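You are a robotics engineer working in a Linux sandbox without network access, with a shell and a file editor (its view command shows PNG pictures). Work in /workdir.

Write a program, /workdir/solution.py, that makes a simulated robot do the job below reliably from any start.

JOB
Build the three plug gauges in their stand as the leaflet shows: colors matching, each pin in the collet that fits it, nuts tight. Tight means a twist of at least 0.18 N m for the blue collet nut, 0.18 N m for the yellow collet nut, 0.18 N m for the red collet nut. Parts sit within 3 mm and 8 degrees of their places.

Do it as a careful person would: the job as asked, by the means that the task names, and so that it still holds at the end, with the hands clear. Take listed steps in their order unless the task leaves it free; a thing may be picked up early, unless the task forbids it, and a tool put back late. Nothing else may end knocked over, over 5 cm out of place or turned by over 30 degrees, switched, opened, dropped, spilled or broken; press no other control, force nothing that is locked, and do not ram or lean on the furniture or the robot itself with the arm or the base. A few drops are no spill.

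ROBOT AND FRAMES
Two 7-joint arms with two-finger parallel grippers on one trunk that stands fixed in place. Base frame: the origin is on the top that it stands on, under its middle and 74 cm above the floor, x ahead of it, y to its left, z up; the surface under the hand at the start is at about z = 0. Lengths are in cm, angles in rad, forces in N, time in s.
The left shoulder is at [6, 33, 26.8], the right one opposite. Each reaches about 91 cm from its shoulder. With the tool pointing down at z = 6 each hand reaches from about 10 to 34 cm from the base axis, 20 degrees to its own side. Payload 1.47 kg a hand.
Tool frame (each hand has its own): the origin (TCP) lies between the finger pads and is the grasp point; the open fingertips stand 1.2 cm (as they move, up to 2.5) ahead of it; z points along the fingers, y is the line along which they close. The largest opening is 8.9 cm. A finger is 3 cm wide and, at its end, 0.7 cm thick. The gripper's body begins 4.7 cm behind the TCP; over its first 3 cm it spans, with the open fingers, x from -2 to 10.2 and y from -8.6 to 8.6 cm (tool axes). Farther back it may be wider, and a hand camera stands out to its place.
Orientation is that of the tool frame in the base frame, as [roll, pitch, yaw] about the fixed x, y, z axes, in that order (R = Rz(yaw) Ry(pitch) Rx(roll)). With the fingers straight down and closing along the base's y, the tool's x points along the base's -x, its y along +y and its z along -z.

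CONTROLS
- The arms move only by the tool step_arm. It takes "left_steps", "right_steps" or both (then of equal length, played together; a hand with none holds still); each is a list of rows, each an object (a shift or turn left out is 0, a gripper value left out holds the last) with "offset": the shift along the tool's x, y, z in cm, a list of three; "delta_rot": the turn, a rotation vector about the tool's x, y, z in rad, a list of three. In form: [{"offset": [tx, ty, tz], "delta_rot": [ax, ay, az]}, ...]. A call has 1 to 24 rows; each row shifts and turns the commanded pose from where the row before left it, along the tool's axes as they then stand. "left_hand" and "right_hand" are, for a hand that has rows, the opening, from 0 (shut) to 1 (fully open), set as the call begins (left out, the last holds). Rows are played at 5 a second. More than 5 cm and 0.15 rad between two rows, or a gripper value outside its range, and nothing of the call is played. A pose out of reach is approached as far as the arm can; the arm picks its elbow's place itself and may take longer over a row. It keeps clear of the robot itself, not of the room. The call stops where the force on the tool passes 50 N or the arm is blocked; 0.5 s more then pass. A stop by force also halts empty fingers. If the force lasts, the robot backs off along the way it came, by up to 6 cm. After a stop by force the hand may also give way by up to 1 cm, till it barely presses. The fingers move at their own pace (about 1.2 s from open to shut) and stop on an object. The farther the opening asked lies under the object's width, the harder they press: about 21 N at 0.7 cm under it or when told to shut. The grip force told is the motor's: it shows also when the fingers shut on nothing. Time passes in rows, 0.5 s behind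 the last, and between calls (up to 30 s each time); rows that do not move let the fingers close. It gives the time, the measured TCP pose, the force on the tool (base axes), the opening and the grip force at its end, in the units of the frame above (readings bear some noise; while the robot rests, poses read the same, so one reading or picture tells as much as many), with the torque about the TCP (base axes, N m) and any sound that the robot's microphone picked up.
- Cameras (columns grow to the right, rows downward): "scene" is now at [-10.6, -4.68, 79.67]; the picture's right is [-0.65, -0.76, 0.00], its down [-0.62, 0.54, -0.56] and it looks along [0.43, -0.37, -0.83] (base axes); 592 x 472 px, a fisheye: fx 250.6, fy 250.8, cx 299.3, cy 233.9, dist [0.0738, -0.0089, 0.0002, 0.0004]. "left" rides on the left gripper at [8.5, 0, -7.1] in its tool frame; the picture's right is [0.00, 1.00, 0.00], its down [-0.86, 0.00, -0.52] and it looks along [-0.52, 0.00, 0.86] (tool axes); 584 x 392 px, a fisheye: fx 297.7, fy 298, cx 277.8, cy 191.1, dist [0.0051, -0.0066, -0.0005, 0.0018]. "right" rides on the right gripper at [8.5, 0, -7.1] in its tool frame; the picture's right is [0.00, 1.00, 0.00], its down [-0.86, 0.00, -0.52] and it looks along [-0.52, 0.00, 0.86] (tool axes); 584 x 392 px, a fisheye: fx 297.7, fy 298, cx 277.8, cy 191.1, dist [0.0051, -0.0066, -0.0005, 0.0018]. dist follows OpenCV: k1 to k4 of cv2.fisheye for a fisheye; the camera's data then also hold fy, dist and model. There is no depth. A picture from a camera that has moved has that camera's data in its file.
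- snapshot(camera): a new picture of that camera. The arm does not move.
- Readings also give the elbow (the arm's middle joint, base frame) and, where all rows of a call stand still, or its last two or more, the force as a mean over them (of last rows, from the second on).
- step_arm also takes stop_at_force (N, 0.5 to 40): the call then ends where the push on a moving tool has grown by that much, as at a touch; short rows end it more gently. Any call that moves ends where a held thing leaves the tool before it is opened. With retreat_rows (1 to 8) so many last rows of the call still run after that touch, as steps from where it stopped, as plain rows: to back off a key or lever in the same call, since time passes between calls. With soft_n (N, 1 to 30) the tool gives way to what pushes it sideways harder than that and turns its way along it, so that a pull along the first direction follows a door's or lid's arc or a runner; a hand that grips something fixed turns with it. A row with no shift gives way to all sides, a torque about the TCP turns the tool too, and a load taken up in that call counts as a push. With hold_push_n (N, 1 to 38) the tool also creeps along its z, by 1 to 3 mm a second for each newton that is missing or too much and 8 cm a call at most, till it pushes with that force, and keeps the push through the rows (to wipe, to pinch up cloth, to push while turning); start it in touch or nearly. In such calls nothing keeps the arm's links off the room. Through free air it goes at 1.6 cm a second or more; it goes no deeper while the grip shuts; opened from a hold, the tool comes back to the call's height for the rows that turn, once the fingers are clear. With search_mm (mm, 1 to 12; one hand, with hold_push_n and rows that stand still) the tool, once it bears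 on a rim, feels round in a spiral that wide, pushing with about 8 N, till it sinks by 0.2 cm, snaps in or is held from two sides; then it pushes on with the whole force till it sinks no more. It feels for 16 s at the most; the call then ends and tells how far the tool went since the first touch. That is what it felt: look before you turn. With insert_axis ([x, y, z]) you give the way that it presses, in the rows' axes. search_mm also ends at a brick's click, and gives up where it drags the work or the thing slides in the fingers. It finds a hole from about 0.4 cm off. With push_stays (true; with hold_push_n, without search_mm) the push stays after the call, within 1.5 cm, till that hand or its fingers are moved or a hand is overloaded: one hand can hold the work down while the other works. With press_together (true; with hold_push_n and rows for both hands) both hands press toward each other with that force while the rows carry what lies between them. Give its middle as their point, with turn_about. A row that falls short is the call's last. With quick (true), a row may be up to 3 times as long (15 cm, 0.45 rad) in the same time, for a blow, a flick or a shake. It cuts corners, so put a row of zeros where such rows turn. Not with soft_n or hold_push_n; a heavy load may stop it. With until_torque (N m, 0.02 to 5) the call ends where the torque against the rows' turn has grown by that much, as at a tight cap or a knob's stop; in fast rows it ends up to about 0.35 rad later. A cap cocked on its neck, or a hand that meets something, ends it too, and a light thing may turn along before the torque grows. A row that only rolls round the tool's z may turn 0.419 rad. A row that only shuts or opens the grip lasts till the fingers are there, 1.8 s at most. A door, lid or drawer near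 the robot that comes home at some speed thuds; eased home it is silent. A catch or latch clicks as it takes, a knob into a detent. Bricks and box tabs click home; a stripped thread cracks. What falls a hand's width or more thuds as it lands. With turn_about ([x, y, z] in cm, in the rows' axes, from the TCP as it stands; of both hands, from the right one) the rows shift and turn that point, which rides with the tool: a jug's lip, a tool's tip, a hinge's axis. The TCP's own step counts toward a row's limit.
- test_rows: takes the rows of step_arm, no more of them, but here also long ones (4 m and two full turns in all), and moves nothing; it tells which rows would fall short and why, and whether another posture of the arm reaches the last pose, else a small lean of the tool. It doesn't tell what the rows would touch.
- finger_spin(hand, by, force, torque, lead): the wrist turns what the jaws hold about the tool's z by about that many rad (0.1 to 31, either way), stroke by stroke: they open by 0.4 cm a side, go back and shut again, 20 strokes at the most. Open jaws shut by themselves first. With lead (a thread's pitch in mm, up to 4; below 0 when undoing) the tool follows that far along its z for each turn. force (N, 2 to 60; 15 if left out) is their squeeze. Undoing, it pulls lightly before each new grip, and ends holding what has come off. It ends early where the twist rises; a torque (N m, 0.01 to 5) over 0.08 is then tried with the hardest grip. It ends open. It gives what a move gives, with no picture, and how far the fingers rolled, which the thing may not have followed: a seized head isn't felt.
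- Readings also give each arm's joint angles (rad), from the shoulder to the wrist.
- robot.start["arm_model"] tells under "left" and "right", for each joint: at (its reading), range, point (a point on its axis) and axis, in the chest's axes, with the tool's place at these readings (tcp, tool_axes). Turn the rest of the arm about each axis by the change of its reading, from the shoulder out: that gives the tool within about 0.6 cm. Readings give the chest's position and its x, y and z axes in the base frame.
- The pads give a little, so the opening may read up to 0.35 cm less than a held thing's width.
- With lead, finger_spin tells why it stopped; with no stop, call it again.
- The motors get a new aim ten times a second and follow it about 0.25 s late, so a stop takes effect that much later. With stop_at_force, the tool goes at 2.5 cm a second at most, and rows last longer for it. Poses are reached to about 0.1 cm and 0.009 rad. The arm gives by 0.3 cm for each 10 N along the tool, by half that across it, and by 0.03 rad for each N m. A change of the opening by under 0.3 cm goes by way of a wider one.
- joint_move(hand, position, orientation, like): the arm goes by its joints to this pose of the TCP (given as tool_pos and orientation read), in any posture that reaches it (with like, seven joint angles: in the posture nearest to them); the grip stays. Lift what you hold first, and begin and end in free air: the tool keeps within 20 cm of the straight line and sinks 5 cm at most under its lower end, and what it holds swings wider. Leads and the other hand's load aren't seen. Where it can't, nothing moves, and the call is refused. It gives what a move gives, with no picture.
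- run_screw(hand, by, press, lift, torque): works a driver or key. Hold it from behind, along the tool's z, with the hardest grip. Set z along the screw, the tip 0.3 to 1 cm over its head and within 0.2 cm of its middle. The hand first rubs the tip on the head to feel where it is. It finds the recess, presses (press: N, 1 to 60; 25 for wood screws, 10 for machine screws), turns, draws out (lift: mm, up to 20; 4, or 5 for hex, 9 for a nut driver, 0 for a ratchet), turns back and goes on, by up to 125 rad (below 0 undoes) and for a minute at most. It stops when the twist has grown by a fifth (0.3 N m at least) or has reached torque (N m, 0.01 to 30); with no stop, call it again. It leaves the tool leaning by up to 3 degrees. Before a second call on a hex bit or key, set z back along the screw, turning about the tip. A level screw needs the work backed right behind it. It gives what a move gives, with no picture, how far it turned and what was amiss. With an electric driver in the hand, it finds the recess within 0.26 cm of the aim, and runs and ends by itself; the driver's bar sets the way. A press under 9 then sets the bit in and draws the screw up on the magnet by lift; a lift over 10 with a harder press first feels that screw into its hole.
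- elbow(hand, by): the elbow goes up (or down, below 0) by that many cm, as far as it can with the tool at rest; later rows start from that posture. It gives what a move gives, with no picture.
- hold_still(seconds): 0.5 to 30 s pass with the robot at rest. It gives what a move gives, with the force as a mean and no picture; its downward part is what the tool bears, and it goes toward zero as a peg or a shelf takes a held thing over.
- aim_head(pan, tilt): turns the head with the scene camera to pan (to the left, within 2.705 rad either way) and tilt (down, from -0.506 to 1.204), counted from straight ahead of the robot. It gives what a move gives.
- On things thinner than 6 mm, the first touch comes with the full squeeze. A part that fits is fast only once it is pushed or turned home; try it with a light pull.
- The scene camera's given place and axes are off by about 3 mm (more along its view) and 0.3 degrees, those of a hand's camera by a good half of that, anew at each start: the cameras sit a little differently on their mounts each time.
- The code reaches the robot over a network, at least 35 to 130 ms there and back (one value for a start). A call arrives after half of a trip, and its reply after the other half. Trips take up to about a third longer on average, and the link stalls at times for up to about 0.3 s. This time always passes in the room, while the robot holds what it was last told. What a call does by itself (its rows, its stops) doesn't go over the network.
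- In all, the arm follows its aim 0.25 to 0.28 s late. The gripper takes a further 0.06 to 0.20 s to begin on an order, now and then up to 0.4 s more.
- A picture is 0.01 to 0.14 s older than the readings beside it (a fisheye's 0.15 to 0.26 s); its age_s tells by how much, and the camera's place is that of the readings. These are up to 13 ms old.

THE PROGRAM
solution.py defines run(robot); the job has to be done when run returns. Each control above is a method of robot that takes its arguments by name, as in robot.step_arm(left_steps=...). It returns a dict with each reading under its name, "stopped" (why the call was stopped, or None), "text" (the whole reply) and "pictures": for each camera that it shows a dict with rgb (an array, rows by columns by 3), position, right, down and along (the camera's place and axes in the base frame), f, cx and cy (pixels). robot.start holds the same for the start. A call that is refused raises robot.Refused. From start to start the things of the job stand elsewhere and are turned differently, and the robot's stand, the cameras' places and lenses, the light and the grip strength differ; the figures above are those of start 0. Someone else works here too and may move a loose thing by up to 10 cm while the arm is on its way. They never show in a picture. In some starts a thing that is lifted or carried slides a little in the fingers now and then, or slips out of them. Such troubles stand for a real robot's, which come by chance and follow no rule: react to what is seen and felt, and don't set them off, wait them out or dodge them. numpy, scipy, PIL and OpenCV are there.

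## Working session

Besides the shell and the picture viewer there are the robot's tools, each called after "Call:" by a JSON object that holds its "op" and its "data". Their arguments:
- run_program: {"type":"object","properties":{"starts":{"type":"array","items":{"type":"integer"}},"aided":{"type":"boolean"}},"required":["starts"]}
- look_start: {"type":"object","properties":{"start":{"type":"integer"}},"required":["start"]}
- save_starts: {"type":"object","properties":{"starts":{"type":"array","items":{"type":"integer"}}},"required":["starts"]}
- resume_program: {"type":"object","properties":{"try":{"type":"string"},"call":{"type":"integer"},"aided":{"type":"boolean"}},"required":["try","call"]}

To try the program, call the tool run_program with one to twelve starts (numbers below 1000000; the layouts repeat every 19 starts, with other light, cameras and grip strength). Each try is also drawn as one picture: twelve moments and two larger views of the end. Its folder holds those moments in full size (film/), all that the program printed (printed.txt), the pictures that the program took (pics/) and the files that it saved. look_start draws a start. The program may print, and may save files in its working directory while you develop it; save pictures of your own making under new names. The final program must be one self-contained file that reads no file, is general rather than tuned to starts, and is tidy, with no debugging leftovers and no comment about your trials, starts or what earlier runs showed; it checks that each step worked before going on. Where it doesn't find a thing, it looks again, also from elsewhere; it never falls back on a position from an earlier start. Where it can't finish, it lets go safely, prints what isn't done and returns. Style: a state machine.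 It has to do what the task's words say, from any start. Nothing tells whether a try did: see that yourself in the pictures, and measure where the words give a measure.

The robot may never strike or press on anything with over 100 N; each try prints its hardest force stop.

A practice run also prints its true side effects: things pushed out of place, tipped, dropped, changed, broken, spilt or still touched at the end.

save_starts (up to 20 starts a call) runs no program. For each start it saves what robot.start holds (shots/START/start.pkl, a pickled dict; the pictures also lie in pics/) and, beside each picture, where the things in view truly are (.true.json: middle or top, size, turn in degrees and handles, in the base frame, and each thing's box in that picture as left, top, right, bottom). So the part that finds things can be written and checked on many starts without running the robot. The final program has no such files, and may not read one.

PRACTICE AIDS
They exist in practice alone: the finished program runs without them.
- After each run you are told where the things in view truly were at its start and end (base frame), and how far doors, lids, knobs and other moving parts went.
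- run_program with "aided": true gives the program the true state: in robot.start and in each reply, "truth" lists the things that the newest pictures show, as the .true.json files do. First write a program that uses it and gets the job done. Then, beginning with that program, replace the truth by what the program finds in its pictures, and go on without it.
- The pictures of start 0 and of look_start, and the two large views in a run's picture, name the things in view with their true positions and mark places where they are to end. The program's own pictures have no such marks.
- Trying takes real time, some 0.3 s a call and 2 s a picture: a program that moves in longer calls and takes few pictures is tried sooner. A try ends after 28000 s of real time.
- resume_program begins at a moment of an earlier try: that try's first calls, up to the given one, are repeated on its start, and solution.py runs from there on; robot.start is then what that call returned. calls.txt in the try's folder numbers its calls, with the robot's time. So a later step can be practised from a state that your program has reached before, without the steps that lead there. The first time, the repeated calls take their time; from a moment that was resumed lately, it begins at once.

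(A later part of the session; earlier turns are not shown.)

```bash
cd /workdir && cat src/20_outline.py src/25_things.py src/30_arm.py
```

```text
# ----------------------------------------------------------------------------
# Fitting the outline of a known shape to the edges in pictures
# ----------------------------------------------------------------------------

class Shape:
    """Solids whose joint outline shows, and level polygons that show from where they run anticlockwise."""

    def __init__(self, solids, marks=(), plain=(), spacing=0.15):
        self.solids, self.marks, self.plain = list(solids), list(marks), list(plain)
        self.spacing = spacing
        self.body = self.solids + self.plain

    def edges(self, eye):
        """Visible edge points, their outward directions and their tangents."""
        found = [np.zeros((3, 0, 3))]
        for solid in self.solids:
            points, outward, along = solid.contour(eye, self.spacing)
            keep = np.ones(len(points), bool)
            for other in self.body:
                if other is not solid:
                    entry = other.entry(eye, points + 0.03 * outward)
                    keep &= np.isinf(entry) if other in self.solids else entry > 0.995
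            found.append((points[keep], outward[keep], along[keep]))
        for mark in self.marks:
            normal = unit(np.cross(mark[1] - mark[0], mark[2] - mark[1]))
            if unit(eye - mark[0]) @ normal > 0.2:
                points, along, _ = points_along(mark, np.roll(mark, -1, axis=0), self.spacing)
                keep = np.all([solid.entry(eye, points + 0.1 * normal) > 0.995 for solid in self.body], axis=0)
                found.append((points[keep], np.cross(along[keep], normal), along[keep]))
        return [np.vstack(part) for part in zip(*found)]


class Edges:
    """The edges of one picture that lie next to a shape's projected outline."""

    def __init__(self, view, camera, shape, pose, reach):
        points, outward, along = shape.edges(pose.local(camera.p))
        world = pose.apply(points)
        pixels = view.project(world, camera)
        self.total = len(points)
        keep = view.inside(pixels, reach + 2) & ~view.hidden(world)
        points, outward, along, pixels = points[keep], outward[keep], along[keep], pixels[keep]
        tangent = view.project(pose.apply(points + 0.02 * along), camera) - pixels
        normal = unit(tangent[:, ::-1] * [1, -1])
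        beside = view.project(pose.apply(points + 0.02 * outward), camera) - pixels
        normal *= np.sign(np.sum(normal * beside, axis=1))[:, None]
        self.points, self.normal = points, normal
        self.pixels, self.weight = pixels, np.zeros(len(points))
        if len(points):
            self._search(view, reach)

    def _search(self, view, reach):
        steps = np.arange(-reach - 1, reach + 1.01, 0.5)
        line = self.pixels[:, None] + steps[:, None] * self.normal[:, None]
        aside = self.normal[:, None, ::-1] * [1, -1]
        profile = sum(view.sample(view.rgb, line + k * aside) for k in (-1, 0, 1)) / 3
        slope = np.linalg.norm(profile[:, 2:] - profile[:, :-2], axis=2)
        slope = ndimage.gaussian_filter1d(slope, 0.8, axis=1, mode="nearest")
        left, mid, right = slope[:, :-2], slope[:, 1:-1], slope[:, 2:]
        where = steps[2:-2]
        score = mid * ((mid > left) & (mid >= right)) * np.exp(-0.5 * (where / reach) ** 2)
        rows, best = np.arange(len(score)), score.argmax(axis=1)
        a, b, c = left[rows, best], mid[rows, best], right[rows, best]
        shift = where[best] + 0.25 * np.clip((c - a) / np.maximum(2 * b - a - c, 1e-6), -1, 1)
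        self.pixels = self.pixels + shift[:, None] * self.normal
        self.weight = (score[rows, best] > 0) * np.clip((b - 2.0) / 8.0, 0, 1)

    def misfit(self, view, camera, pose):
        return np.sum((view.project(pose.apply(self.points), camera) - self.pixels) * self.normal, axis=1)


class Fit:
    """Adjusts parameters, about zero with the given spread, till outlines meet edges.

    arrange(parameters) lists (view, camera pose, shape, shape pose).
    """

    def __init__(self, arrange, spread, reaches=(4, 3, 2, 2), start=None):
        spread = np.r_[spread, 0.3]  # the last one: pixels by which blur fattens a shape
        x = np.r_[np.zeros(len(spread) - 1) if start is None else start, 0.0]
        for reach in reaches:
            edges = [Edges(*item, reach) for item in arrange(x[:-1])]
            trust = np.concatenate([e.weight for e in edges])

            def misfit(x):
                return x[-1] + np.concatenate([e.misfit(view, camera, pose) for e, (view, camera, _, pose)
                                               in zip(edges, arrange(x[:-1]))])

            error = misfit(x)
            slopes = np.column_stack([(misfit(x + step) - error) * 1e3 for step in np.diag(spread) / 1e3])
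            step = np.zeros(len(x))
            for width in (reach, reach / 2, reach / 4):
                weight = trust / (1 + ((error + slopes @ step) / width) ** 2) ** 2
                normal = slopes.T @ (slopes * weight[:, None]) + np.eye(len(x))
                step = -np.linalg.solve(normal, slopes.T @ (weight * error) + x / spread)
            x = x + step * spread
        error = misfit(x)
        self.x = x[:-1]
        self.support = float(np.sum(trust * (np.abs(error) < 0.8))) / max(len(error), 1)
        self.seen = len(error) / max(sum(e.total for e in edges), 1)


def best_fit(arrange, spread, starts, reaches=(4, 3, 2, 2)):
    """The best of the fits from several starts."""
    return max((Fit(arrange, spread, reaches, start) for start in starts), key=lambda fit: fit.support)


# ----------------------------------------------------------------------------
# The things of the job (cm). A part's frame is at its foot, z along its axis.
# ----------------------------------------------------------------------------

def standing(pose):
    return abs(pose.R[2, 2]) > 0.7


def heading(pose):
    """Which way the axis of a lying part points."""
    return np.arctan2(pose.R[1, 2], pose.R[0, 2])


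class Part:
    """A part of one gauge: its shape, how it is held, where it goes, and where it is."""

    def __init__(self, colour, name, solids, marks, zone, pinch, mouth, seat, painted=None, sides=0, slope=0.0):
        self.colour, self.name, self.sides = colour, name, sides
        self.tint = "steel" if name == "pin" else colour
        self.shape = Shape(solids, marks, spacing=0.12)
        self.coarse = Shape(solids, spacing=0.3)
        self.paint = Shape(painted or solids, spacing=0.3)
        self.points = np.vstack([solid.surface(0.5) for solid in solids])
        self.corners = np.vstack([solid.corners for solid in solids])
        self.corners[self.corners[:, 2] < 0.15, 2] = 0.0
        self.height = self.corners[:, 2].max()
        self.middle = np.array([0, 0, self.height / 2])
        self.zone = zone    # the stretch of its axis on which the pads bear
        self.pinch = pinch  # and the point on the axis that is best held 1 cm deep in them
        self.mouth = mouth  # the foot's height over the table where it starts to go in
        self.seat = seat    # and where it is home
        self.slope = slope  # of its axis when it lies
        self.pose = None    # as long as it hasn't been found
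        self.doubtful = False  # it has to be looked at from close by before it is taken
        self.seated = self.held = False
        self.leads = []     # places at which to look for it if it is missing
        self.vain = []      # places at which it seemed to be, but wasn't
        self.tried = []     # tool poses that have been used on it
        self.setbacks = 0

    def __str__(self):
        return f"{self.colour} {self.name}"

    @property
    def camouflaged(self):
        """Whether it is a pin that stands up or lies on steel, so that only its edges tell of it."""
        return self.name == "pin" and self.pose is not None and self.pose.apply(self.middle)[2] > 1.4

    def width(self, hold):
        """Between the pads of a tool that has this pose in its frame."""
        return np.ptp(self.corners @ hold.R[:, 1])

    def floor(self, pose):
        return pose.apply(self.corners)[:, 2].min()

    def resting(self, axes, spot):
        """Its pose with these axes when it rests with its middle over a spot."""
        pose = Pose(-axes @ self.middle, axes)
        return pose.shifted(*spot).shifted(z=-self.floor(pose))

    def lying(self, yaw):
        return turn(z=yaw) @ turn(y=np.pi / 2 - self.slope) @ turn(z=np.pi / 2)

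    def rests(self):
        """Its axes in all the ways in which it can rest on a level top."""
        yaws = np.linspace(0, 2 * np.pi, int(max(16, 4.5 * self.height)), endpoint=False)
        upturned = [] if self.name == "pin" else [turn(y=np.pi)]
        return [np.eye(3)] + upturned + [self.lying(yaw) for yaw in yaws]

    def propped(self, pose):
        """This pose with either end raised, as if that lay on something."""
        for end, tilt in itertools.product((0, self.height), (0.2, 0.4)):
            hinge, axis = Pose(pose.apply([0, 0, end])), np.cross([0, 0, 1 if end else -1], pose.R[:, 2])
            yield hinge @ Pose(R=turn(*axis * tilt)) @ hinge.inverse() @ pose

    def levelled(self, pose):
        """The exact rest that a measured pose comes close to, if there is one."""
        spot = np.r_[pose.apply(self.middle)[:2], min(LEVELS, key=lambda z: abs(z - self.floor(pose)))]
        for axes in (turn(z=pose.yaw), turn(z=pose.yaw) @ turn(y=np.pi), self.lying(heading(pose))):
            if self.apart(self.resting(axes, spot), pose) < 0.3:
                return self.resting(axes, spot)
        return pose

    def apart(self, pose, other):
        """How far its ends move from one pose to the other."""
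        ends = np.array([[0, 0, 0], 2 * self.middle])
        return np.linalg.norm(pose.apply(ends) - other.apply(ends), axis=1).max()

    def ruled_out(self, pose):
        """How often it has been looked for in vain about there."""
        return sum(np.linalg.norm((pose.apply(self.middle) - place)[:2]) < 3 for place in self.vain)

    def aspects(self, pose):
        """The poses that are all the same to it: either end of a lying pin may become its foot."""
        if self.name == "pin" and not standing(pose):
            return [pose, pose @ Pose(2 * self.middle, turn(x=np.pi))]
        return [pose]


def gauge_parts(colour):
    """The parts of one gauge, in the order in which they go in."""
    bore, grip = BORES[colour], column(2.38, 0.1, 5.85, 6)
    return [Part(colour, "handle", [grip, column(2.28, 5.85, 8.05), column(2.28, 8.05, 8.2, top_width=2.08)],
                 [ring(1.62, 8.13)], zone=(0.2, 5.8), pinch=4.7, mouth=3.8, seat=1.2,
                 painted=[grip, column(2.28, 5.85, 6.7)], sides=6),
            Part(colour, "collet", [column(1.57, 0.08, 2.05), column(2.06, 2.05, 2.87)],
                 [ring(bore + 0.04, 2.81), ring(bore + 0.04, 0.14)[::-1]],
                 zone=(2.05, 2.85), pinch=2.2, mouth=9.4, seat=7.38, slope=0.122),
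            Part(colour, "pin", [column(bore, 0.05, PIN_LENGTH)], [],
                 zone=(0.1, 6.25), pinch=5.4, mouth=10.25, seat=7.2),
            Part(colour, "nut", [column(3.14, 0.04, 1.87), column(3.04, 1.87, 2.22, top_width=2.82)],
                 [ring(bore + 0.3, 2.19), ring(2.4, 0.07)[::-1]], zone=(0.05, 1.85), pinch=1.37, mouth=13.6, seat=8.85)]


PIN_LENGTH = 6.35
SOCKETS = (8.0, 0.0, -8.0)  # along the stand's y; its x points away from the labels
PLATE = box(-4.2, 3.0, -13.2, 13.2, 0.0, 1.2)
STAND = Shape([column(4.0, 1.2, 3.8, 6, at=(0, y)) for y in SOCKETS],
              [rectangle(-3.9, -2.7, y + y0, y + y1, 1.22) for y in SOCKETS for y0, y1 in ((-2.7, 0.9), (0.95, 2.8))],
              plain=[PLATE], spacing=0.3)
LABEL = box(-3.9, -2.7, -2.7, 2.8, 1.2, 1.22)   # from its socket
SWATCH = box(-3.9, -2.7, 0.95, 2.8, 1.2, 1.22)  # the colour on it

HOLES = (-4.5, 0.0, 4.5)  # along the pin block's x
HOLE_FLOOR = 0.5
BLOCK = box(-7.2, 7.2, -2.5, 2.5, 0.0, 2.6)
LEAFLET = Solid(rectangle(-9.7, 9.7, -21, 21, 0.0), rectangle(-0.3, 0.3, -21, 21, 26.5))
HEAD_POST = [column(10.4, 0, 4.6), column(7.5, 4.6, 9), box(-12, 7.5, -2.7, 2.7, 9, 11.1),
             Solid(ring(4.6, 11, at=(-1.5, 0)), ring(4.6, 60, at=(-12.5, 0)))]
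ARM_BASE = [column(12.8, 0, 2), column(10, 2, 17), column(13, 17, 33)]
LEVELS = (0.0, 1.2, 2.6, 3.8)  # of the table, the stand's plate, the block and the sockets


def block_shape(holes):
    """The pin block with pins in it; holes tells the hole of each pin by its colour."""
    pins = [column(BORES[colour], 2.6, HOLE_FLOOR + PIN_LENGTH, at=(x, 0)) for colour, x in holes.items()]
    return Shape(pins, [BLOCK.corners[4:]], plain=[BLOCK], spacing=0.2)


# ----------------------------------------------------------------------------
# The arms
# ----------------------------------------------------------------------------

class Trouble(Exception):
    """A step did not work; the state machine decides how to go on."""


class Link:
    """The robot's controls, with the newest readings kept."""

    def __init__(self, robot):
        self.robot, self.readings = robot, robot.start

    def __call__(self, control, **arguments):
        try:
            reply = getattr(self.robot, control)(**arguments)
        except self.robot.Refused as refusal:
            raise Trouble(f"{control} was refused: {refusal}") from None
        if "left_tool_pos" in reply:
            self.readings = reply
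        return reply


def fingertips(opening):
    """How far the fingertips stand ahead of the TCP."""
    return np.sqrt(5.5 ** 2 - (opening / 2 - 0.9) ** 2) - 2.99


def hand_boxes(opening):
    """The room that the gripper takes in its tool frame, fingers first, as rows of x0, x1, y0, y1, z0, z1."""
    half, tip = opening / 2, fingertips(opening)
    finger = [(1.5, 0.0, 0.8, tip - 1.2, tip), (1.5, 0.0, 1.4, tip - 3.2, tip - 1.2),
              (1.7, 0.0, 2.8, tip - 4.4, tip - 3.2), (1.9, 0.0, 4.2, tip - 7.6, tip - 4.4)]
    boxes = [[-x, x, *sorted((side * (half + y0), side * (half + y1))), z0, z1]
             for side in (-1, 1) for x, y0, y1, z0, z1 in finger]
    span = max(half + 4.2, 5.6)
    return np.array(boxes + [[-2.0, 2.0, -span, span, -11.0, -4.7], [0.0, 10.2, -4.6, 4.6, -11.0, -4.7],
                             [-4.0, 4.0, -5.2, 5.2, -19.0, -7.7], [-6.0, 6.0, -6.0, 6.0, -30.0, -19.0]])


class Arm:
    """One arm with its gripper and its camera."""

    def __init__(self, link, name):
        self.link, self.name = link, name
        model = link.robot.start["arm_model"][name]
        self.base = np.array(model["point"][0][:2], float)
        self.side = np.sign(self.base[1])
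        self.wrist_sense = -np.sign(np.dot(model["axis"][6], model["tool_axes"][2]))
        self.mount = self.pose.inverse() @ View(link.robot.start["pictures"][name]).pose

    def reading(self, what):
        return self.link.readings[f"{self.name}_{what}"]

    @property
    def pose(self):
        axes = Rotation.from_euler("xyz", self.reading("orientation")).as_matrix()
        return Pose(self.reading("tool_pos"), axes)

    @property
    def opening(self):
        return float(self.reading("opening"))

    def polar(self, point):
        """Distance and bearing of a point from this arm's base."""
        x, y = point[:2] - self.base
        return np.hypot(x, y), np.arctan2(y, x)

    def limbs(self, pose):
        """The arm at a tool pose with its elbow up: the elbow, the wrist, the forearm's roll, the hand's twist."""
        shoulder, axis = np.r_[self.base, SHOULDER], pose.R[:, 2]
        flange = pose.apply([0, 0, -WRIST])
        offset = unit((flange - shoulder) * [1, 1, 0])
        for _ in range(3):
            wrist = flange - WRIST_OFFSET * offset
            reach, line = np.linalg.norm(wrist - shoulder), unit(wrist - shoulder)
            along, hinge = (UPPER_ARM ** 2 - FOREARM ** 2 + reach ** 2) / (2 * reach), unit([line[1], -line[0], 0])
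            elbow = shoulder + along * line + np.sqrt(max(UPPER_ARM ** 2 - along ** 2, 0)) * np.cross(hinge, line)
            forearm = unit(wrist - elbow - 0.22 * np.cross(hinge, wrist - elbow))
            offset = unit(forearm - axis * (forearm @ axis))
        roll = np.arccos(np.clip(np.cross(axis, offset) @ hinge, -1, 1))
        return elbow, wrist, roll, np.arctan2(offset @ pose.R[:, 1], offset @ pose.R[:, 0])

    def strain(self, pose):
        """How awkward a pose is for the arm: 0 is easy, inf out of the question."""
        reach = np.linalg.norm(pose.apply([0, 0, -WRIST]) - [*self.base, SHOULDER])
        if not 16 < reach < 73:
            return np.inf
        roll, twist = np.abs(self.limbs(pose)[2:])
        if roll > 1.9 or twist > 2.7:
            return np.inf
        return max(25 - reach, 0) / 3 + max(reach - 58, 0) / 5 + 3 * max(twist - 2.2, 0) + 3 * max(roll - 1.2, 0)

    def forearm_gap(self, pose, points):
        """How far the forearm stays from these points, its own base aside."""
        elbow, wrist = self.limbs(pose)[:2]
        points = points[(points[:, 2] > wrist[2] - 8) & (np.linalg.norm(points[:, :2] - self.base, axis=1) > 8)]
        along = np.clip((points - wrist) @ (elbow - wrist) / FOREARM ** 2, 0, 1)
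        return np.linalg.norm(points - wrist - np.outer(along, elbow - wrist), axis=1).min(initial=np.inf) - 5.0

    def stance(self, radius, outward, z, swivel, lean=0.0):
        """A tool pose given about the base, mirrored for the two arms."""
        bearing = self.side * outward
        x, y = self.base + radius * np.array([np.cos(bearing), np.sin(bearing)])
        return tool_down(x, y, z, bearing + self.side * swivel, lean)

    def sweep(self, start, goal, nearest=22, step=8.0):
        """Poses from start to goal that pass in front of the base and stay within the wrist's range."""
        (r0, a0), (r1, a1) = self.polar(start.p), self.polar(goal.p)
        twist = self.limbs(start)[3]
        if np.allclose(start.p[:2], self.pose.p[:2]) and start.angle_to(self.pose) < 0.01:
            joint = self.wrist_sense * self.reading("joint angles")[6]
            twist = joint + wrap(twist - joint)
        spin = a1 - a0 + self.limbs(goal)[3] - twist
        spin += wrap(goal.yaw - start.yaw - spin)
        lean0, lean1 = turn(z=-start.yaw) @ start.R, turn(z=-goal.yaw) @ goal.R
        span = np.clip(abs(a1 - a0), 1e-3, 3.0)
        count = int(np.clip(max(span / 0.25, abs(spin) / 0.8, np.linalg.norm(goal.p - start.p) / step), 1, 12))
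        poses = []
        for share in np.arange(1, count) / count:
            radius = np.sin(span) / (np.sin(span * (1 - share)) / r0 + np.sin(span * share) / r1)
            radius, bearing = max(radius, nearest), a0 + (a1 - a0) * share
            x, y = self.base + radius * np.array([np.cos(bearing), np.sin(bearing)])
            lean = lean0 @ turn(*rotvec(lean0.T @ lean1) * share)
            poses.append(Pose([x, y, start.p[2] + (goal.p[2] - start.p[2]) * share],
                              turn(z=start.yaw + spin * share) @ lean))
        return poses + [goal]

    def rows(self, goals, stride, twist=0.14):
        rows, start = [], self.pose
        for goal in goals:
            shift, spin = goal.p - start.p, rotvec(start.R.T @ goal.R)
            count = int(max(1, np.ceil(np.linalg.norm(shift) / stride), np.ceil(np.linalg.norm(spin) / twist)))
            for k in range(count):
                offset = (start.R @ turn(*spin * k / count)).T @ shift / count
                rows.append({"offset": offset.tolist(), "delta_rot": (spin / count).tolist()})
            start = goal
        return rows

    def reaches(self, goals):
        """Whether the arm can follow these poses, as far as one test goes."""
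        rows = self.rows(goals, 400, 4)[:24]
        count = np.sum(np.cumsum([np.linalg.norm(row["delta_rot"]) for row in rows]) < 12.4)
        reply = self.link("test_rows", **{f"{self.name}_steps": rows[:count]})
        return "every row is in reach" in reply["text"]

    def play(self, rows, opening=None, **options):
        """Plays rows; returns why they were stopped, if they were."""
        if opening is not None:
            options[f"{self.name}_hand"] = float(np.clip(opening / MAX_OPENING, 0, 1))
        for first in range(0, len(rows), 24):
            stopped = self.link("step_arm", **{f"{self.name}_steps": rows[first:first + 24]}, **options)["stopped"]
            if stopped:
                return stopped
        return None

    def move(self, goals, stride=3.2, rest=0, **options):
        stopped = self.play(self.rows(goals, stride) + [STILL] * rest, **options)
        if stopped or np.linalg.norm(self.pose.p - goals[-1].p) > 1.5 or self.pose.angle_to(goals[-1]) > 0.08:
            raise Trouble(f"the {self.name} arm did not get there ({stopped or 'out of reach'})")

    def settle(self, goal, tolerance=0.07):
        """Corrects in small steps till the tool stands at goal."""
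        for _ in range(5):
            if np.linalg.norm((goal.p - self.pose.p) * [1, 1, 0.4]) < tolerance and self.pose.angle_to(goal) < 0.012:
                break
            self.move([goal], stride=0.6, rest=1)

    def shift(self, offset, stride=1.0, **options):
        """A straight move along the base's axes; returns why it was stopped, if it was."""
        return self.play(self.rows([self.pose.shifted(*offset)], stride), **options)

    def grip(self, opening):
        self.play([STILL] * 3, opening=opening)
        for _ in range(4):
            before = self.opening
            self.play([STILL])
            if abs(self.opening - before) < 0.06:
                break

    def straighten(self):
        """Brings the elbow up over the shoulder, with the tool where it is."""
        if np.abs(np.subtract(self.reading("joint angles"), REST_POSTURE)[:3]).max() > 0.6:
            with contextlib.suppress(Trouble):
                self.link("joint_move", hand=self.name, position=self.reading("tool_pos"),
                          orientation=self.reading("orientation"), like=REST_POSTURE)

    def look(self):
        """A picture from the resting hand, with its fingers marked as hiding things."""
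        self.play([STILL] * 2)
        picture = self.link("snapshot", camera=self.name)["pictures"][self.name]
        view = View(picture, self.pose @ self.mount)
        view.tool = self.pose
        fingers = hand_boxes(self.opening)[:FINGER_BOXES + 1] + [-0.1, 0.1, -0.03, 0.03, -0.1, 0.1]
        view.blockers = [(view.tool, [box(*limits) for limits in fingers])]
        return view
```

```bash
cd /workdir && cat -n src/40_bench.py
```

```text
     1	
     2	
     3	# ----------------------------------------------------------------------------
     4	# What is known of the table and the things on it
     5	# ----------------------------------------------------------------------------
     6	
     7	class Bench:
     8	    """The places of all things, kept up to date from pictures."""
     9	
    10	    def __init__(self, bases):
    11	        self.parts = [part for step in zip(*map(gauge_parts, BORES)) for part in step]
    12	        self.robot = [(Pose(), HEAD_POST)] + [(upright(*base), ARM_BASE) for base in bases]
    13	        self.stand = self.block = self.leaflet = self.top = None
    14	        self.sockets = {}  # colour: y on the stand
    15	        self.holes = {}    # colour of a pin that is in the block: x of its hole
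    16	        self.clutter = np.zeros((0, 3))
    17	        self.surfaces = {}
    18	
    19	    def socket(self, colour, z=0.0):
    20	        return self.stand @ Pose([0, self.sockets[colour], z])
    21	
    22	    def gauge(self, colour):
    23	        """The parts of one gauge, in the order in which they go in."""
    24	        return [part for part in self.parts if part.colour == colour]
    25	
    26	    def in_block(self, part):
    27	        return part.name == "pin" and (self.block is None or part.colour in self.holes)
    28	
    29	    def loose(self):
    30	        """The parts that stand or lie about."""
    31	        return [part for part in self.parts if part.pose and not (part.seated or part.held or self.in_block(part))]
    32	
    33	    def crowded(self, part):
    34	        """Whether another loose part has come to take up its place."""
    35	        return any(solid.distance(other.pose.local(part.pose.apply(part.points))).min() < -0.3
    36	                   for other in self.loose() if other is not part for solid in other.shape.solids)
    37	
    38	    def furniture(self):
    39	        """All that isn't a part, as poses with solids."""
    40	        things = [(self.stand, STAND.body), (self.block, [BLOCK]), (self.leaflet, [LEAFLET])]
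    41	        return self.robot + [(pose, solids) for pose, solids in things if pose is not None]
    42	
    43	    def under(self, points, things, margin):
    44	        """Which places on the table lie under or beside these things."""
    45	        return np.any([solid.distance(pose.local(points * [1, 1, 0] + [0, 0, 0.1])) < margin
    46	                       for pose, solids in things for solid in solids[-1:] + solids[:1]], axis=0)
    47	
    48	    def footing(self, points, perched=False):
    49	        """The points straight under these: on the table, the block, the stand's plate or, if perched, its sockets."""
    50	        points = points * [1, 1, 0]
    51	        for pose, solid, z in ((self.stand, PLATE, LEVELS[3 if perched else 1]), (self.block, BLOCK, LEVELS[2])):
    52	            if pose is not None:
    53	                points[..., 2] += z * self.under(points, [(pose, [solid])], 0.0)
    54	        return points
    55	
    56	    def inland(self):
    57	        """The cells of the table top that are well away from its edges."""
    58	        return ndimage.binary_erosion(self.top, iterations=10)
    59	
    60	    def obstacles(self, without=()):
    61	        """Points on everything that a hand could hit."""
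    62	        clouds = [self.clutter]
    63	        for pose, solids in self.furniture():
    64	            for solid in solids:
    65	                if solid not in self.surfaces:
    66	                    self.surfaces[solid] = solid.surface(0.6 if solid.corners[:, 2].max() < 12 else 1.2)
    67	                clouds.append(pose.apply(self.surfaces[solid]))
    68	        clouds += [part.pose.apply(part.points) for part in self.parts
    69	                   if part.pose is not None and not part.held and part not in without]
    70	        return np.vstack(clouds)
    71	
    72	    def built(self, parts):
    73	        """Points on these parts as they will stand in the gauges."""
    74	        return np.vstack([np.zeros((0, 3))] + [self.socket(part.colour, part.seat).apply(part.points) for part in parts])
    75	
    76	    def free_spots(self, part, count):
    77	        """Open places on the table, near a part and near its socket, each with its cost."""
    78	        places = CELLS[::5, ::5][ndimage.binary_erosion(self.top, iterations=25)[::5, ::5]]
    79	        things = np.vstack([self.obstacles(without=[part]), self.built(self.parts)])
    80	        room = gaps(places, things)
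    81	        way = sum(np.linalg.norm(places - point, axis=1) for point in (part.pose.p, self.socket(part.colour).p))
    82	        costs = np.maximum(11 - room, 0) + np.maximum(22 - places[:, 0], 0) / 3 + way / 15
    83	        spots = []
    84	        for index in np.argsort(costs)[:np.sum(room > 5)]:
    85	            if len(spots) < count and all(np.linalg.norm(places[index] - spot) > 8 for _, spot in spots):
    86	                spots.append((costs[index], places[index]))
    87	        return spots
    88	
    89	    # ---- from the pictures of a survey
    90	
    91	    def map_table(self, sights):
    92	        """Finds the table top and all that stands on it; returns the parts that the pictures show."""
    93	        ground = chart(sights, 0.0)
    94	        patches, count = ndimage.label(ndimage.binary_opening(ground < 0.3, np.ones((7, 7))))
    95	        if not count:
    96	            return []
    97	        bare = patches == 1 + np.argmax(np.bincount(patches.ravel())[1:])
    98	        hull = cv2.convexHull(cv2.findNonZero(bare.astype(np.uint8)))
    99	        self.top = cv2.fillConvexPoly(np.zeros(bare.shape, np.uint8), hull, 1) > 0
   100	        facing = np.radians(np.arange(-44, 45, 2))
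   101	        if self.stand is None and not self.find_stand(sights, facing):
   102	            return []
   103	        score, pose = find_rectangles(np.where(self.top, ground, np.float32(0.5)), LEAFLET, facing)[0]
   104	        self.leaflet = pose if score > 0.33 else self.leaflet
   105	        shown = [self.gauge(colour)[2] for colour in self.holes] if self.find_block(sights) else []
   106	        shown += self.find_parts(sights)
   107	        self.find_clutter(sights, ground)
   108	        return shown
   109	
   110	    def find_stand(self, sights, yaws):
   111	        """Finds the stand, and which socket has which colour; tells whether it did."""
   112	        score, pose = find_rectangles(chart(sights, 1.2) * self.top, PLATE, yaws)[0]
   113	        if score < 0.6:
   114	            return False
   115	        pose, _ = fit_on_table([sight.view for sight in sights], STAND, pose)
   116	        patch = SWATCH.corners.mean(axis=0) + lattice(-0.3, 0.3, -0.6, 0.6, 0.3)
   117	        shown = {(colour, y): max(sight.at(sight.tints[colour], pose.apply(patch + [0, y, 0])).mean() for sight in sights)
   118	                 for colour in BORES for y in SOCKETS}
   119	        order = max(itertools.permutations(SOCKETS), key=lambda order: sum(shown[pair] for pair in zip(BORES, order)))
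   120	        if sorted(shown[pair] for pair in zip(BORES, order))[1] > 0.3:
   121	            self.stand, self.sockets = pose, dict(zip(BORES, order))
   122	        return self.stand is not None
   123	
   124	    def find_clutter(self, sights, ground):
   125	        """The wall behind the table and whatever else stands on it: points through which no picture shows the top."""
   126	        known = self.under(CELLS, self.furniture(), 3.0) | (CELLS[..., 0] < 8)
   127	        known |= ~ndimage.binary_erosion(self.top, iterations=5)
   128	        for part in self.parts:
   129	            if part.pose is not None:
   130	                for end in part.pose.apply([[0, 0, 0], part.middle, 2 * part.middle]):
   131	                    known |= np.linalg.norm(CELLS - end * [1, 1, 0], axis=-1) < 3.5
   132	        feet = ndimage.binary_opening((ground > 0.55) & ~known, np.ones((5, 5)))
   133	        near = ndimage.binary_dilation(feet, iterations=14) & self.top & ~known
   134	        self.clutter = lattice(-88, 88, 0, 60, 2.0).reshape(-1, 3)[:, [2, 0, 1]] + [CELLS[self.top, 0].max() - 2.5, 0, 0]
   135	        for z in (1.0, 3.5, 6.0, 9.0):
   136	            filled = ndimage.binary_dilation(ndimage.binary_opening((chart(sights, z) > 0.5) & near), iterations=3)
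   137	            self.clutter = np.vstack([self.clutter, CELLS[::3, ::3][filled[::3, ::3]] + [0, 0, z + 1]])
   138	
   139	    # ---- from any pictures
   140	
   141	    def find_block(self, sights):
   142	        """Finds the pin block again, and which pin is in which hole; tells whether it is in sight."""
   143	        views = [sight.view for sight in sights]
   144	        guesses = [] if self.block is None else [self.block]
   145	        if not guesses or self.fit_block(views, self.block, self.holes)[0] < 0.6:
   146	            cells = np.where(self.top, chart(sights, 2.6), np.float32(0))
   147	            found = find_rectangles(cells, BLOCK, np.radians(np.arange(-180, 0, 4)), 3)
   148	            guesses += [pose for score, pose in found if score > 0.5]
   149	        if not guesses:
   150	            return False
   151	        support, pose = max((self.fit_block(views, guess, {}) for guess in guesses), key=lambda fit: fit[0])
   152	        if support < 0.45:
   153	            return False
   154	        if self.block is None:
   155	            self.holes = dict(zip(BORES, HOLES))
   156	        elif np.cos(pose.yaw - self.block.yaw) < 0:
   157	            pose = pose @ upright(0, 0, 0, np.pi)
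   158	        orders = [dict(zip(self.holes, order)) for order in itertools.permutations(self.holes.values())]
   159	        fits = [self.fit_block(views, pose, holes, (2, 2)) for holes in orders]
   160	        best = int(np.argmax([fit[0] for fit in fits]))
   161	        self.block, self.holes = fits[best][1], orders[best]
   162	        for colour, x in self.holes.items():
   163	            self.gauge(colour)[2].pose = self.block @ Pose([x, 0, HOLE_FLOOR])
   164	        return True
   165	
   166	    @staticmethod
   167	    def fit_block(views, pose, holes, reaches=(9, 6, 4, 2, 2)):
   168	        """The best fit of the block in any one of the views: its support and the pose."""
   169	        fits = [fit_on_table([view], block_shape(holes), pose, reaches=reaches) for view in views
   170	                if view.inside(view.project(pose.apply([0, 0, 2.6])))]
   171	        return max(((fit.support * min(fit.seen / 0.8, 1), pose) for pose, fit in fits),
   172	                   key=lambda fit: fit[0], default=(0.0, pose))
   173	
   174	    def screened(self, view, shown):
   175	        """The view with the furniture and all parts but those shown marked as hiding things."""
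   176	        view = copy.copy(view)
   177	        view.blockers = view.blockers + [(part.pose, part.shape.solids) for part in self.parts
   178	                                         if part.pose is not None and part not in shown]
   179	        if shown:
   180	            view.blockers += self.furniture()
   181	        return view
   182	
   183	    def in_gauge(self, part, views):
   184	        """The height of a part's foot if the pictures show it standing in or on its gauge, else None."""
   185	        seat, views = self.socket(part.colour, part.seat), [self.screened(view, [part]) for view in views]
   186	        fit = best_fit(lambda x: [(view, view.pose, part.shape, seat.shifted(*x)) for view in views], [0.05, 0.05, 2.0],
   187	                       [[0, 0, z] for z in np.arange(-0.45, part.mouth - part.seat + 0.3, 0.45)], (3, 2, 2))
   188	        there = fit.support > 0.55 and fit.seen > 0.2 and np.abs(fit.x[:2]).max() < 0.3
   189	        return part.seat + fit.x[2] if there else None
   190	
   191	    def refine(self, sight, part):
   192	        """Sets a part's place on its level from the outline in one picture; returns the fit's support."""
   193	        view = self.screened(sight.view if part.camouflaged else sight.view_of(part), [part])
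   194	        turning = bool(part.sides) or not standing(part.pose)
   195	        yaws = (0.0, -0.35, 0.35) if part.sides and standing(part.pose) else (0.0,)
   196	        fits = [fit_part([view], part, part.pose @ upright(0, 0, 0, yaw), [1, 1, 0, 0, 0, turning], reach)
   197	                for yaw in yaws for reach in (2, 5)]
   198	        part.pose, support = max(fits, key=lambda fit: fit[1])
   199	        return support
   200	
   201	    def identify(self, sights, part):
   202	        """Settles from close pictures how a part rests about where it was seen; tells whether it is there."""
   203	        places = part.pose.apply(part.middle) + around(1.5)
   204	        spot = np.unique(np.vstack([self.footing(places), self.footing(places, True)]), axis=0)
   205	        sights = self.unexplained(sights, [other for other in self.parts if other is not part and other.pose])
   206	        views = [self.screened(sight.view_of(part), [part]) for sight in sights]
   207	
   208	        def rated(poses, bias=0.0):
   209	            fits = [fit_part(views, part, pose, 1) for pose in poses]
   210	            return [(support + rate(sights, part, pose, around(0.1))[0] + bias, pose) for pose, support in fits]
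   211	
   212	        guesses = self.guesses(sights, part, spot, part.rests())
   213	        found = rated(pose for rank, (score, pose) in enumerate(guesses) if rank < 6 or score > guesses[0][0] - 0.05)
   214	        for _, pose in best_first(found)[:2]:
   215	            found += rated(part.propped(pose), -0.15 / len(views))
   216	        score, pose = best_first(found + [(0, None)])[0]
   217	        if score > 1.15:
   218	            part.pose, part.doubtful = part.levelled(pose), False
   219	        return score > 1.15
   220	
   221	    def reliefs(self, sights, part):
   222	        """The reliefs of the sights, without the things whose edges could pass for those of a pin."""
   223	        things = self.robot + [(self.stand, STAND.solids)] + [(self.socket(colour), [LABEL]) for colour in BORES]
   224	        things += [(other.pose, other.shape.solids) for other in self.parts if other.pose and other is not part]
   225	        return [Relief(sight, things + [(self.leaflet, [LEAFLET])] * bool(self.leaflet)) for sight in sights]
   226	
   227	    def find_pin(self, sights, part, place):
   228	        """Looks near a place for a pin that stands upright or lies on the stand or the block; tells if there is one."""
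   229	        reliefs, things = self.reliefs(sights, part), spatial.cKDTree(self.obstacles(without=[part]))
   230	        spots = self.footing(place + lattice(-10, 10, -10, 10, 0.15).reshape(-1, 3))
   231	        spots = spots[(gaps(spots, CELLS[self.inland()]) < CELL) & (gaps(spots, self.clutter) > 2.5)]
   232	        found = []
   233	        for axes in [np.eye(3)] + [part.lying(yaw) for yaw in np.arange(0, np.pi, 0.09)]:
   234	            pose = part.resting(axes, np.zeros(3))
   235	            shifts, axis = spots[(spots[:, 2] > 0) | standing(pose)], pose.apply(np.outer(range(1, 7), [0, 0, 1]))
   236	            scores = flanked(reliefs, part, pose, shifts) if len(shifts) else []
   237	            found += [(scores[k], pose.shifted(*shifts[k])) for k in np.argsort(scores)[::-1][:40]
   238	                      if things.query(axis + shifts[k])[0].min() > BORES[part.colour] / 2 - 0.1][:1]
   239	        for score, pose in best_first(found)[:3]:
   240	            views = [self.screened(sight.view, [part]) for sight in sights]
   241	            pose, support = fit_part(views, part, pose, [1, 1, 0, 0, 0, 1], 3)
   242	            if score + support - 0.3 * part.ruled_out(pose) > 1.2:
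   243	                part.pose, part.doubtful = pose, False
   244	                return True
   245	        return False
   246	
   247	    def unexplained(self, sights, parts):
   248	        """The sights with the furniture and these parts struck from them."""
   249	        sights = [sight.afresh() for sight in sights]
   250	        for sight in sights:
   251	            for pose, solids in self.furniture() + sight.view.blockers:
   252	                sight.strike(sight.tints if solids == [LEAFLET] else ["steel"], solids, pose)
   253	            for colour in BORES:
   254	                sight.strike([colour], [SWATCH], self.socket(colour))
   255	            for part in parts:
   256	                sight.strike({part.tint, "steel"}, part.shape.solids, part.pose)
   257	        return sights
   258	
   259	    def find_parts(self, sights):
   260	        """Confirms the loose parts, and finds anew those that have left their places; returns all that are shown."""
   261	        shown = [part for part in self.parts if part.seated or part.held]
   262	        boxed = [part for part in self.parts if self.in_block(part)]
   263	        sights = self.unexplained(sights, shown + [part for part in boxed if part.pose is not None])
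   264	
   265	        def accept(part, pose):
   266	            part.pose = pose
   267	            shown.append(part)
   268	            for sight in sights:
   269	                sight.strike({part.tint, "steel"}, part.shape.solids, pose)
   270	
   271	        lost = []
   272	        for part in sorted(self.parts, key=lambda part: -len(part.points)):
   273	            if part not in shown + boxed:
   274	                score, seen, pose = (0, 1, None) if part.pose is None else rate(sights, part, part.pose, around(1.0))
   275	                if part.camouflaged and flanked(self.reliefs(sights, part), part, part.pose, around(0.4)).max() > 0.5:
   276	                    accept(part, part.pose)
   277	                elif score > 0.6:
   278	                    accept(part, pose)
   279	                elif seen > 0.7 or self.crowded(part):
   280	                    lost.append(part)
   281	        for fallen, tint in itertools.product((False, True), (*BORES, "steel")):
   282	            while wanted := [part for part in lost if part.tint == tint and (fallen or not part.doubtful)]:
   283	                found = [(score - 0.3 * part.ruled_out(pose), pose, part)
   284	                         for spot, part in itertools.product(self.spots(sights, tint), wanted)
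   285	                         for score, pose in self.guesses(sights, part, spot, part.rests() if fallen else [np.eye(3)])[:1]]
   286	                score, pose, part = best_first(found + [(0, None, None)])[0]
   287	                if score < (0.55 if fallen else 0.72):
   288	                    break
   289	                part.doubtful |= fallen
   290	                accept(part, pose)
   291	                lost.remove(part)
   292	        for part in lost:
   293	            part.doubtful = True
   294	        return shown
   295	
   296	    def spots(self, sights, tint):
   297	        """The patches of the table, the stand and the block over which the pictures agree on a tint."""
   298	        spots = []
   299	        for perched in (False, True):
   300	            floors = self.footing(CELLS, perched)
   301	            points = floors + [0, 0, 0.5 if tint == "steel" else 1.1]
   302	            tinted = sum(sight.at(sight.tints[tint], points) for sight in sights)
   303	            bare = sum(1 - sight.at(sight.strange, points, 1.0) for sight in sights)
   304	            within = floors[..., 2] == LEVELS[3] if perched else self.inland()
   305	            patches, count = ndimage.label(ndimage.binary_dilation((tinted > bare + 0.5) & within))
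   306	            spots += [floors[patches == k] for k in range(1, count + 1) if 14 <= np.sum(patches == k) <= 500]
   307	        return spots
   308	
   309	    @staticmethod
   310	    def guesses(sights, part, spot, rests):
   311	        """How well a part fits a spot in each of these rests, the best first: score and pose."""
   312	        middle, found = spot[len(spot) // 2], []
   313	        for axes in rests:
   314	            score, _, pose = rate(sights, part, part.resting(axes, middle), spot - middle)
   315	            if score > 0.35:
   316	                score, _, pose = rate(sights, part, pose, around(0.6))
   317	                found.append((score, pose))
   318	        return best_first(found)
```

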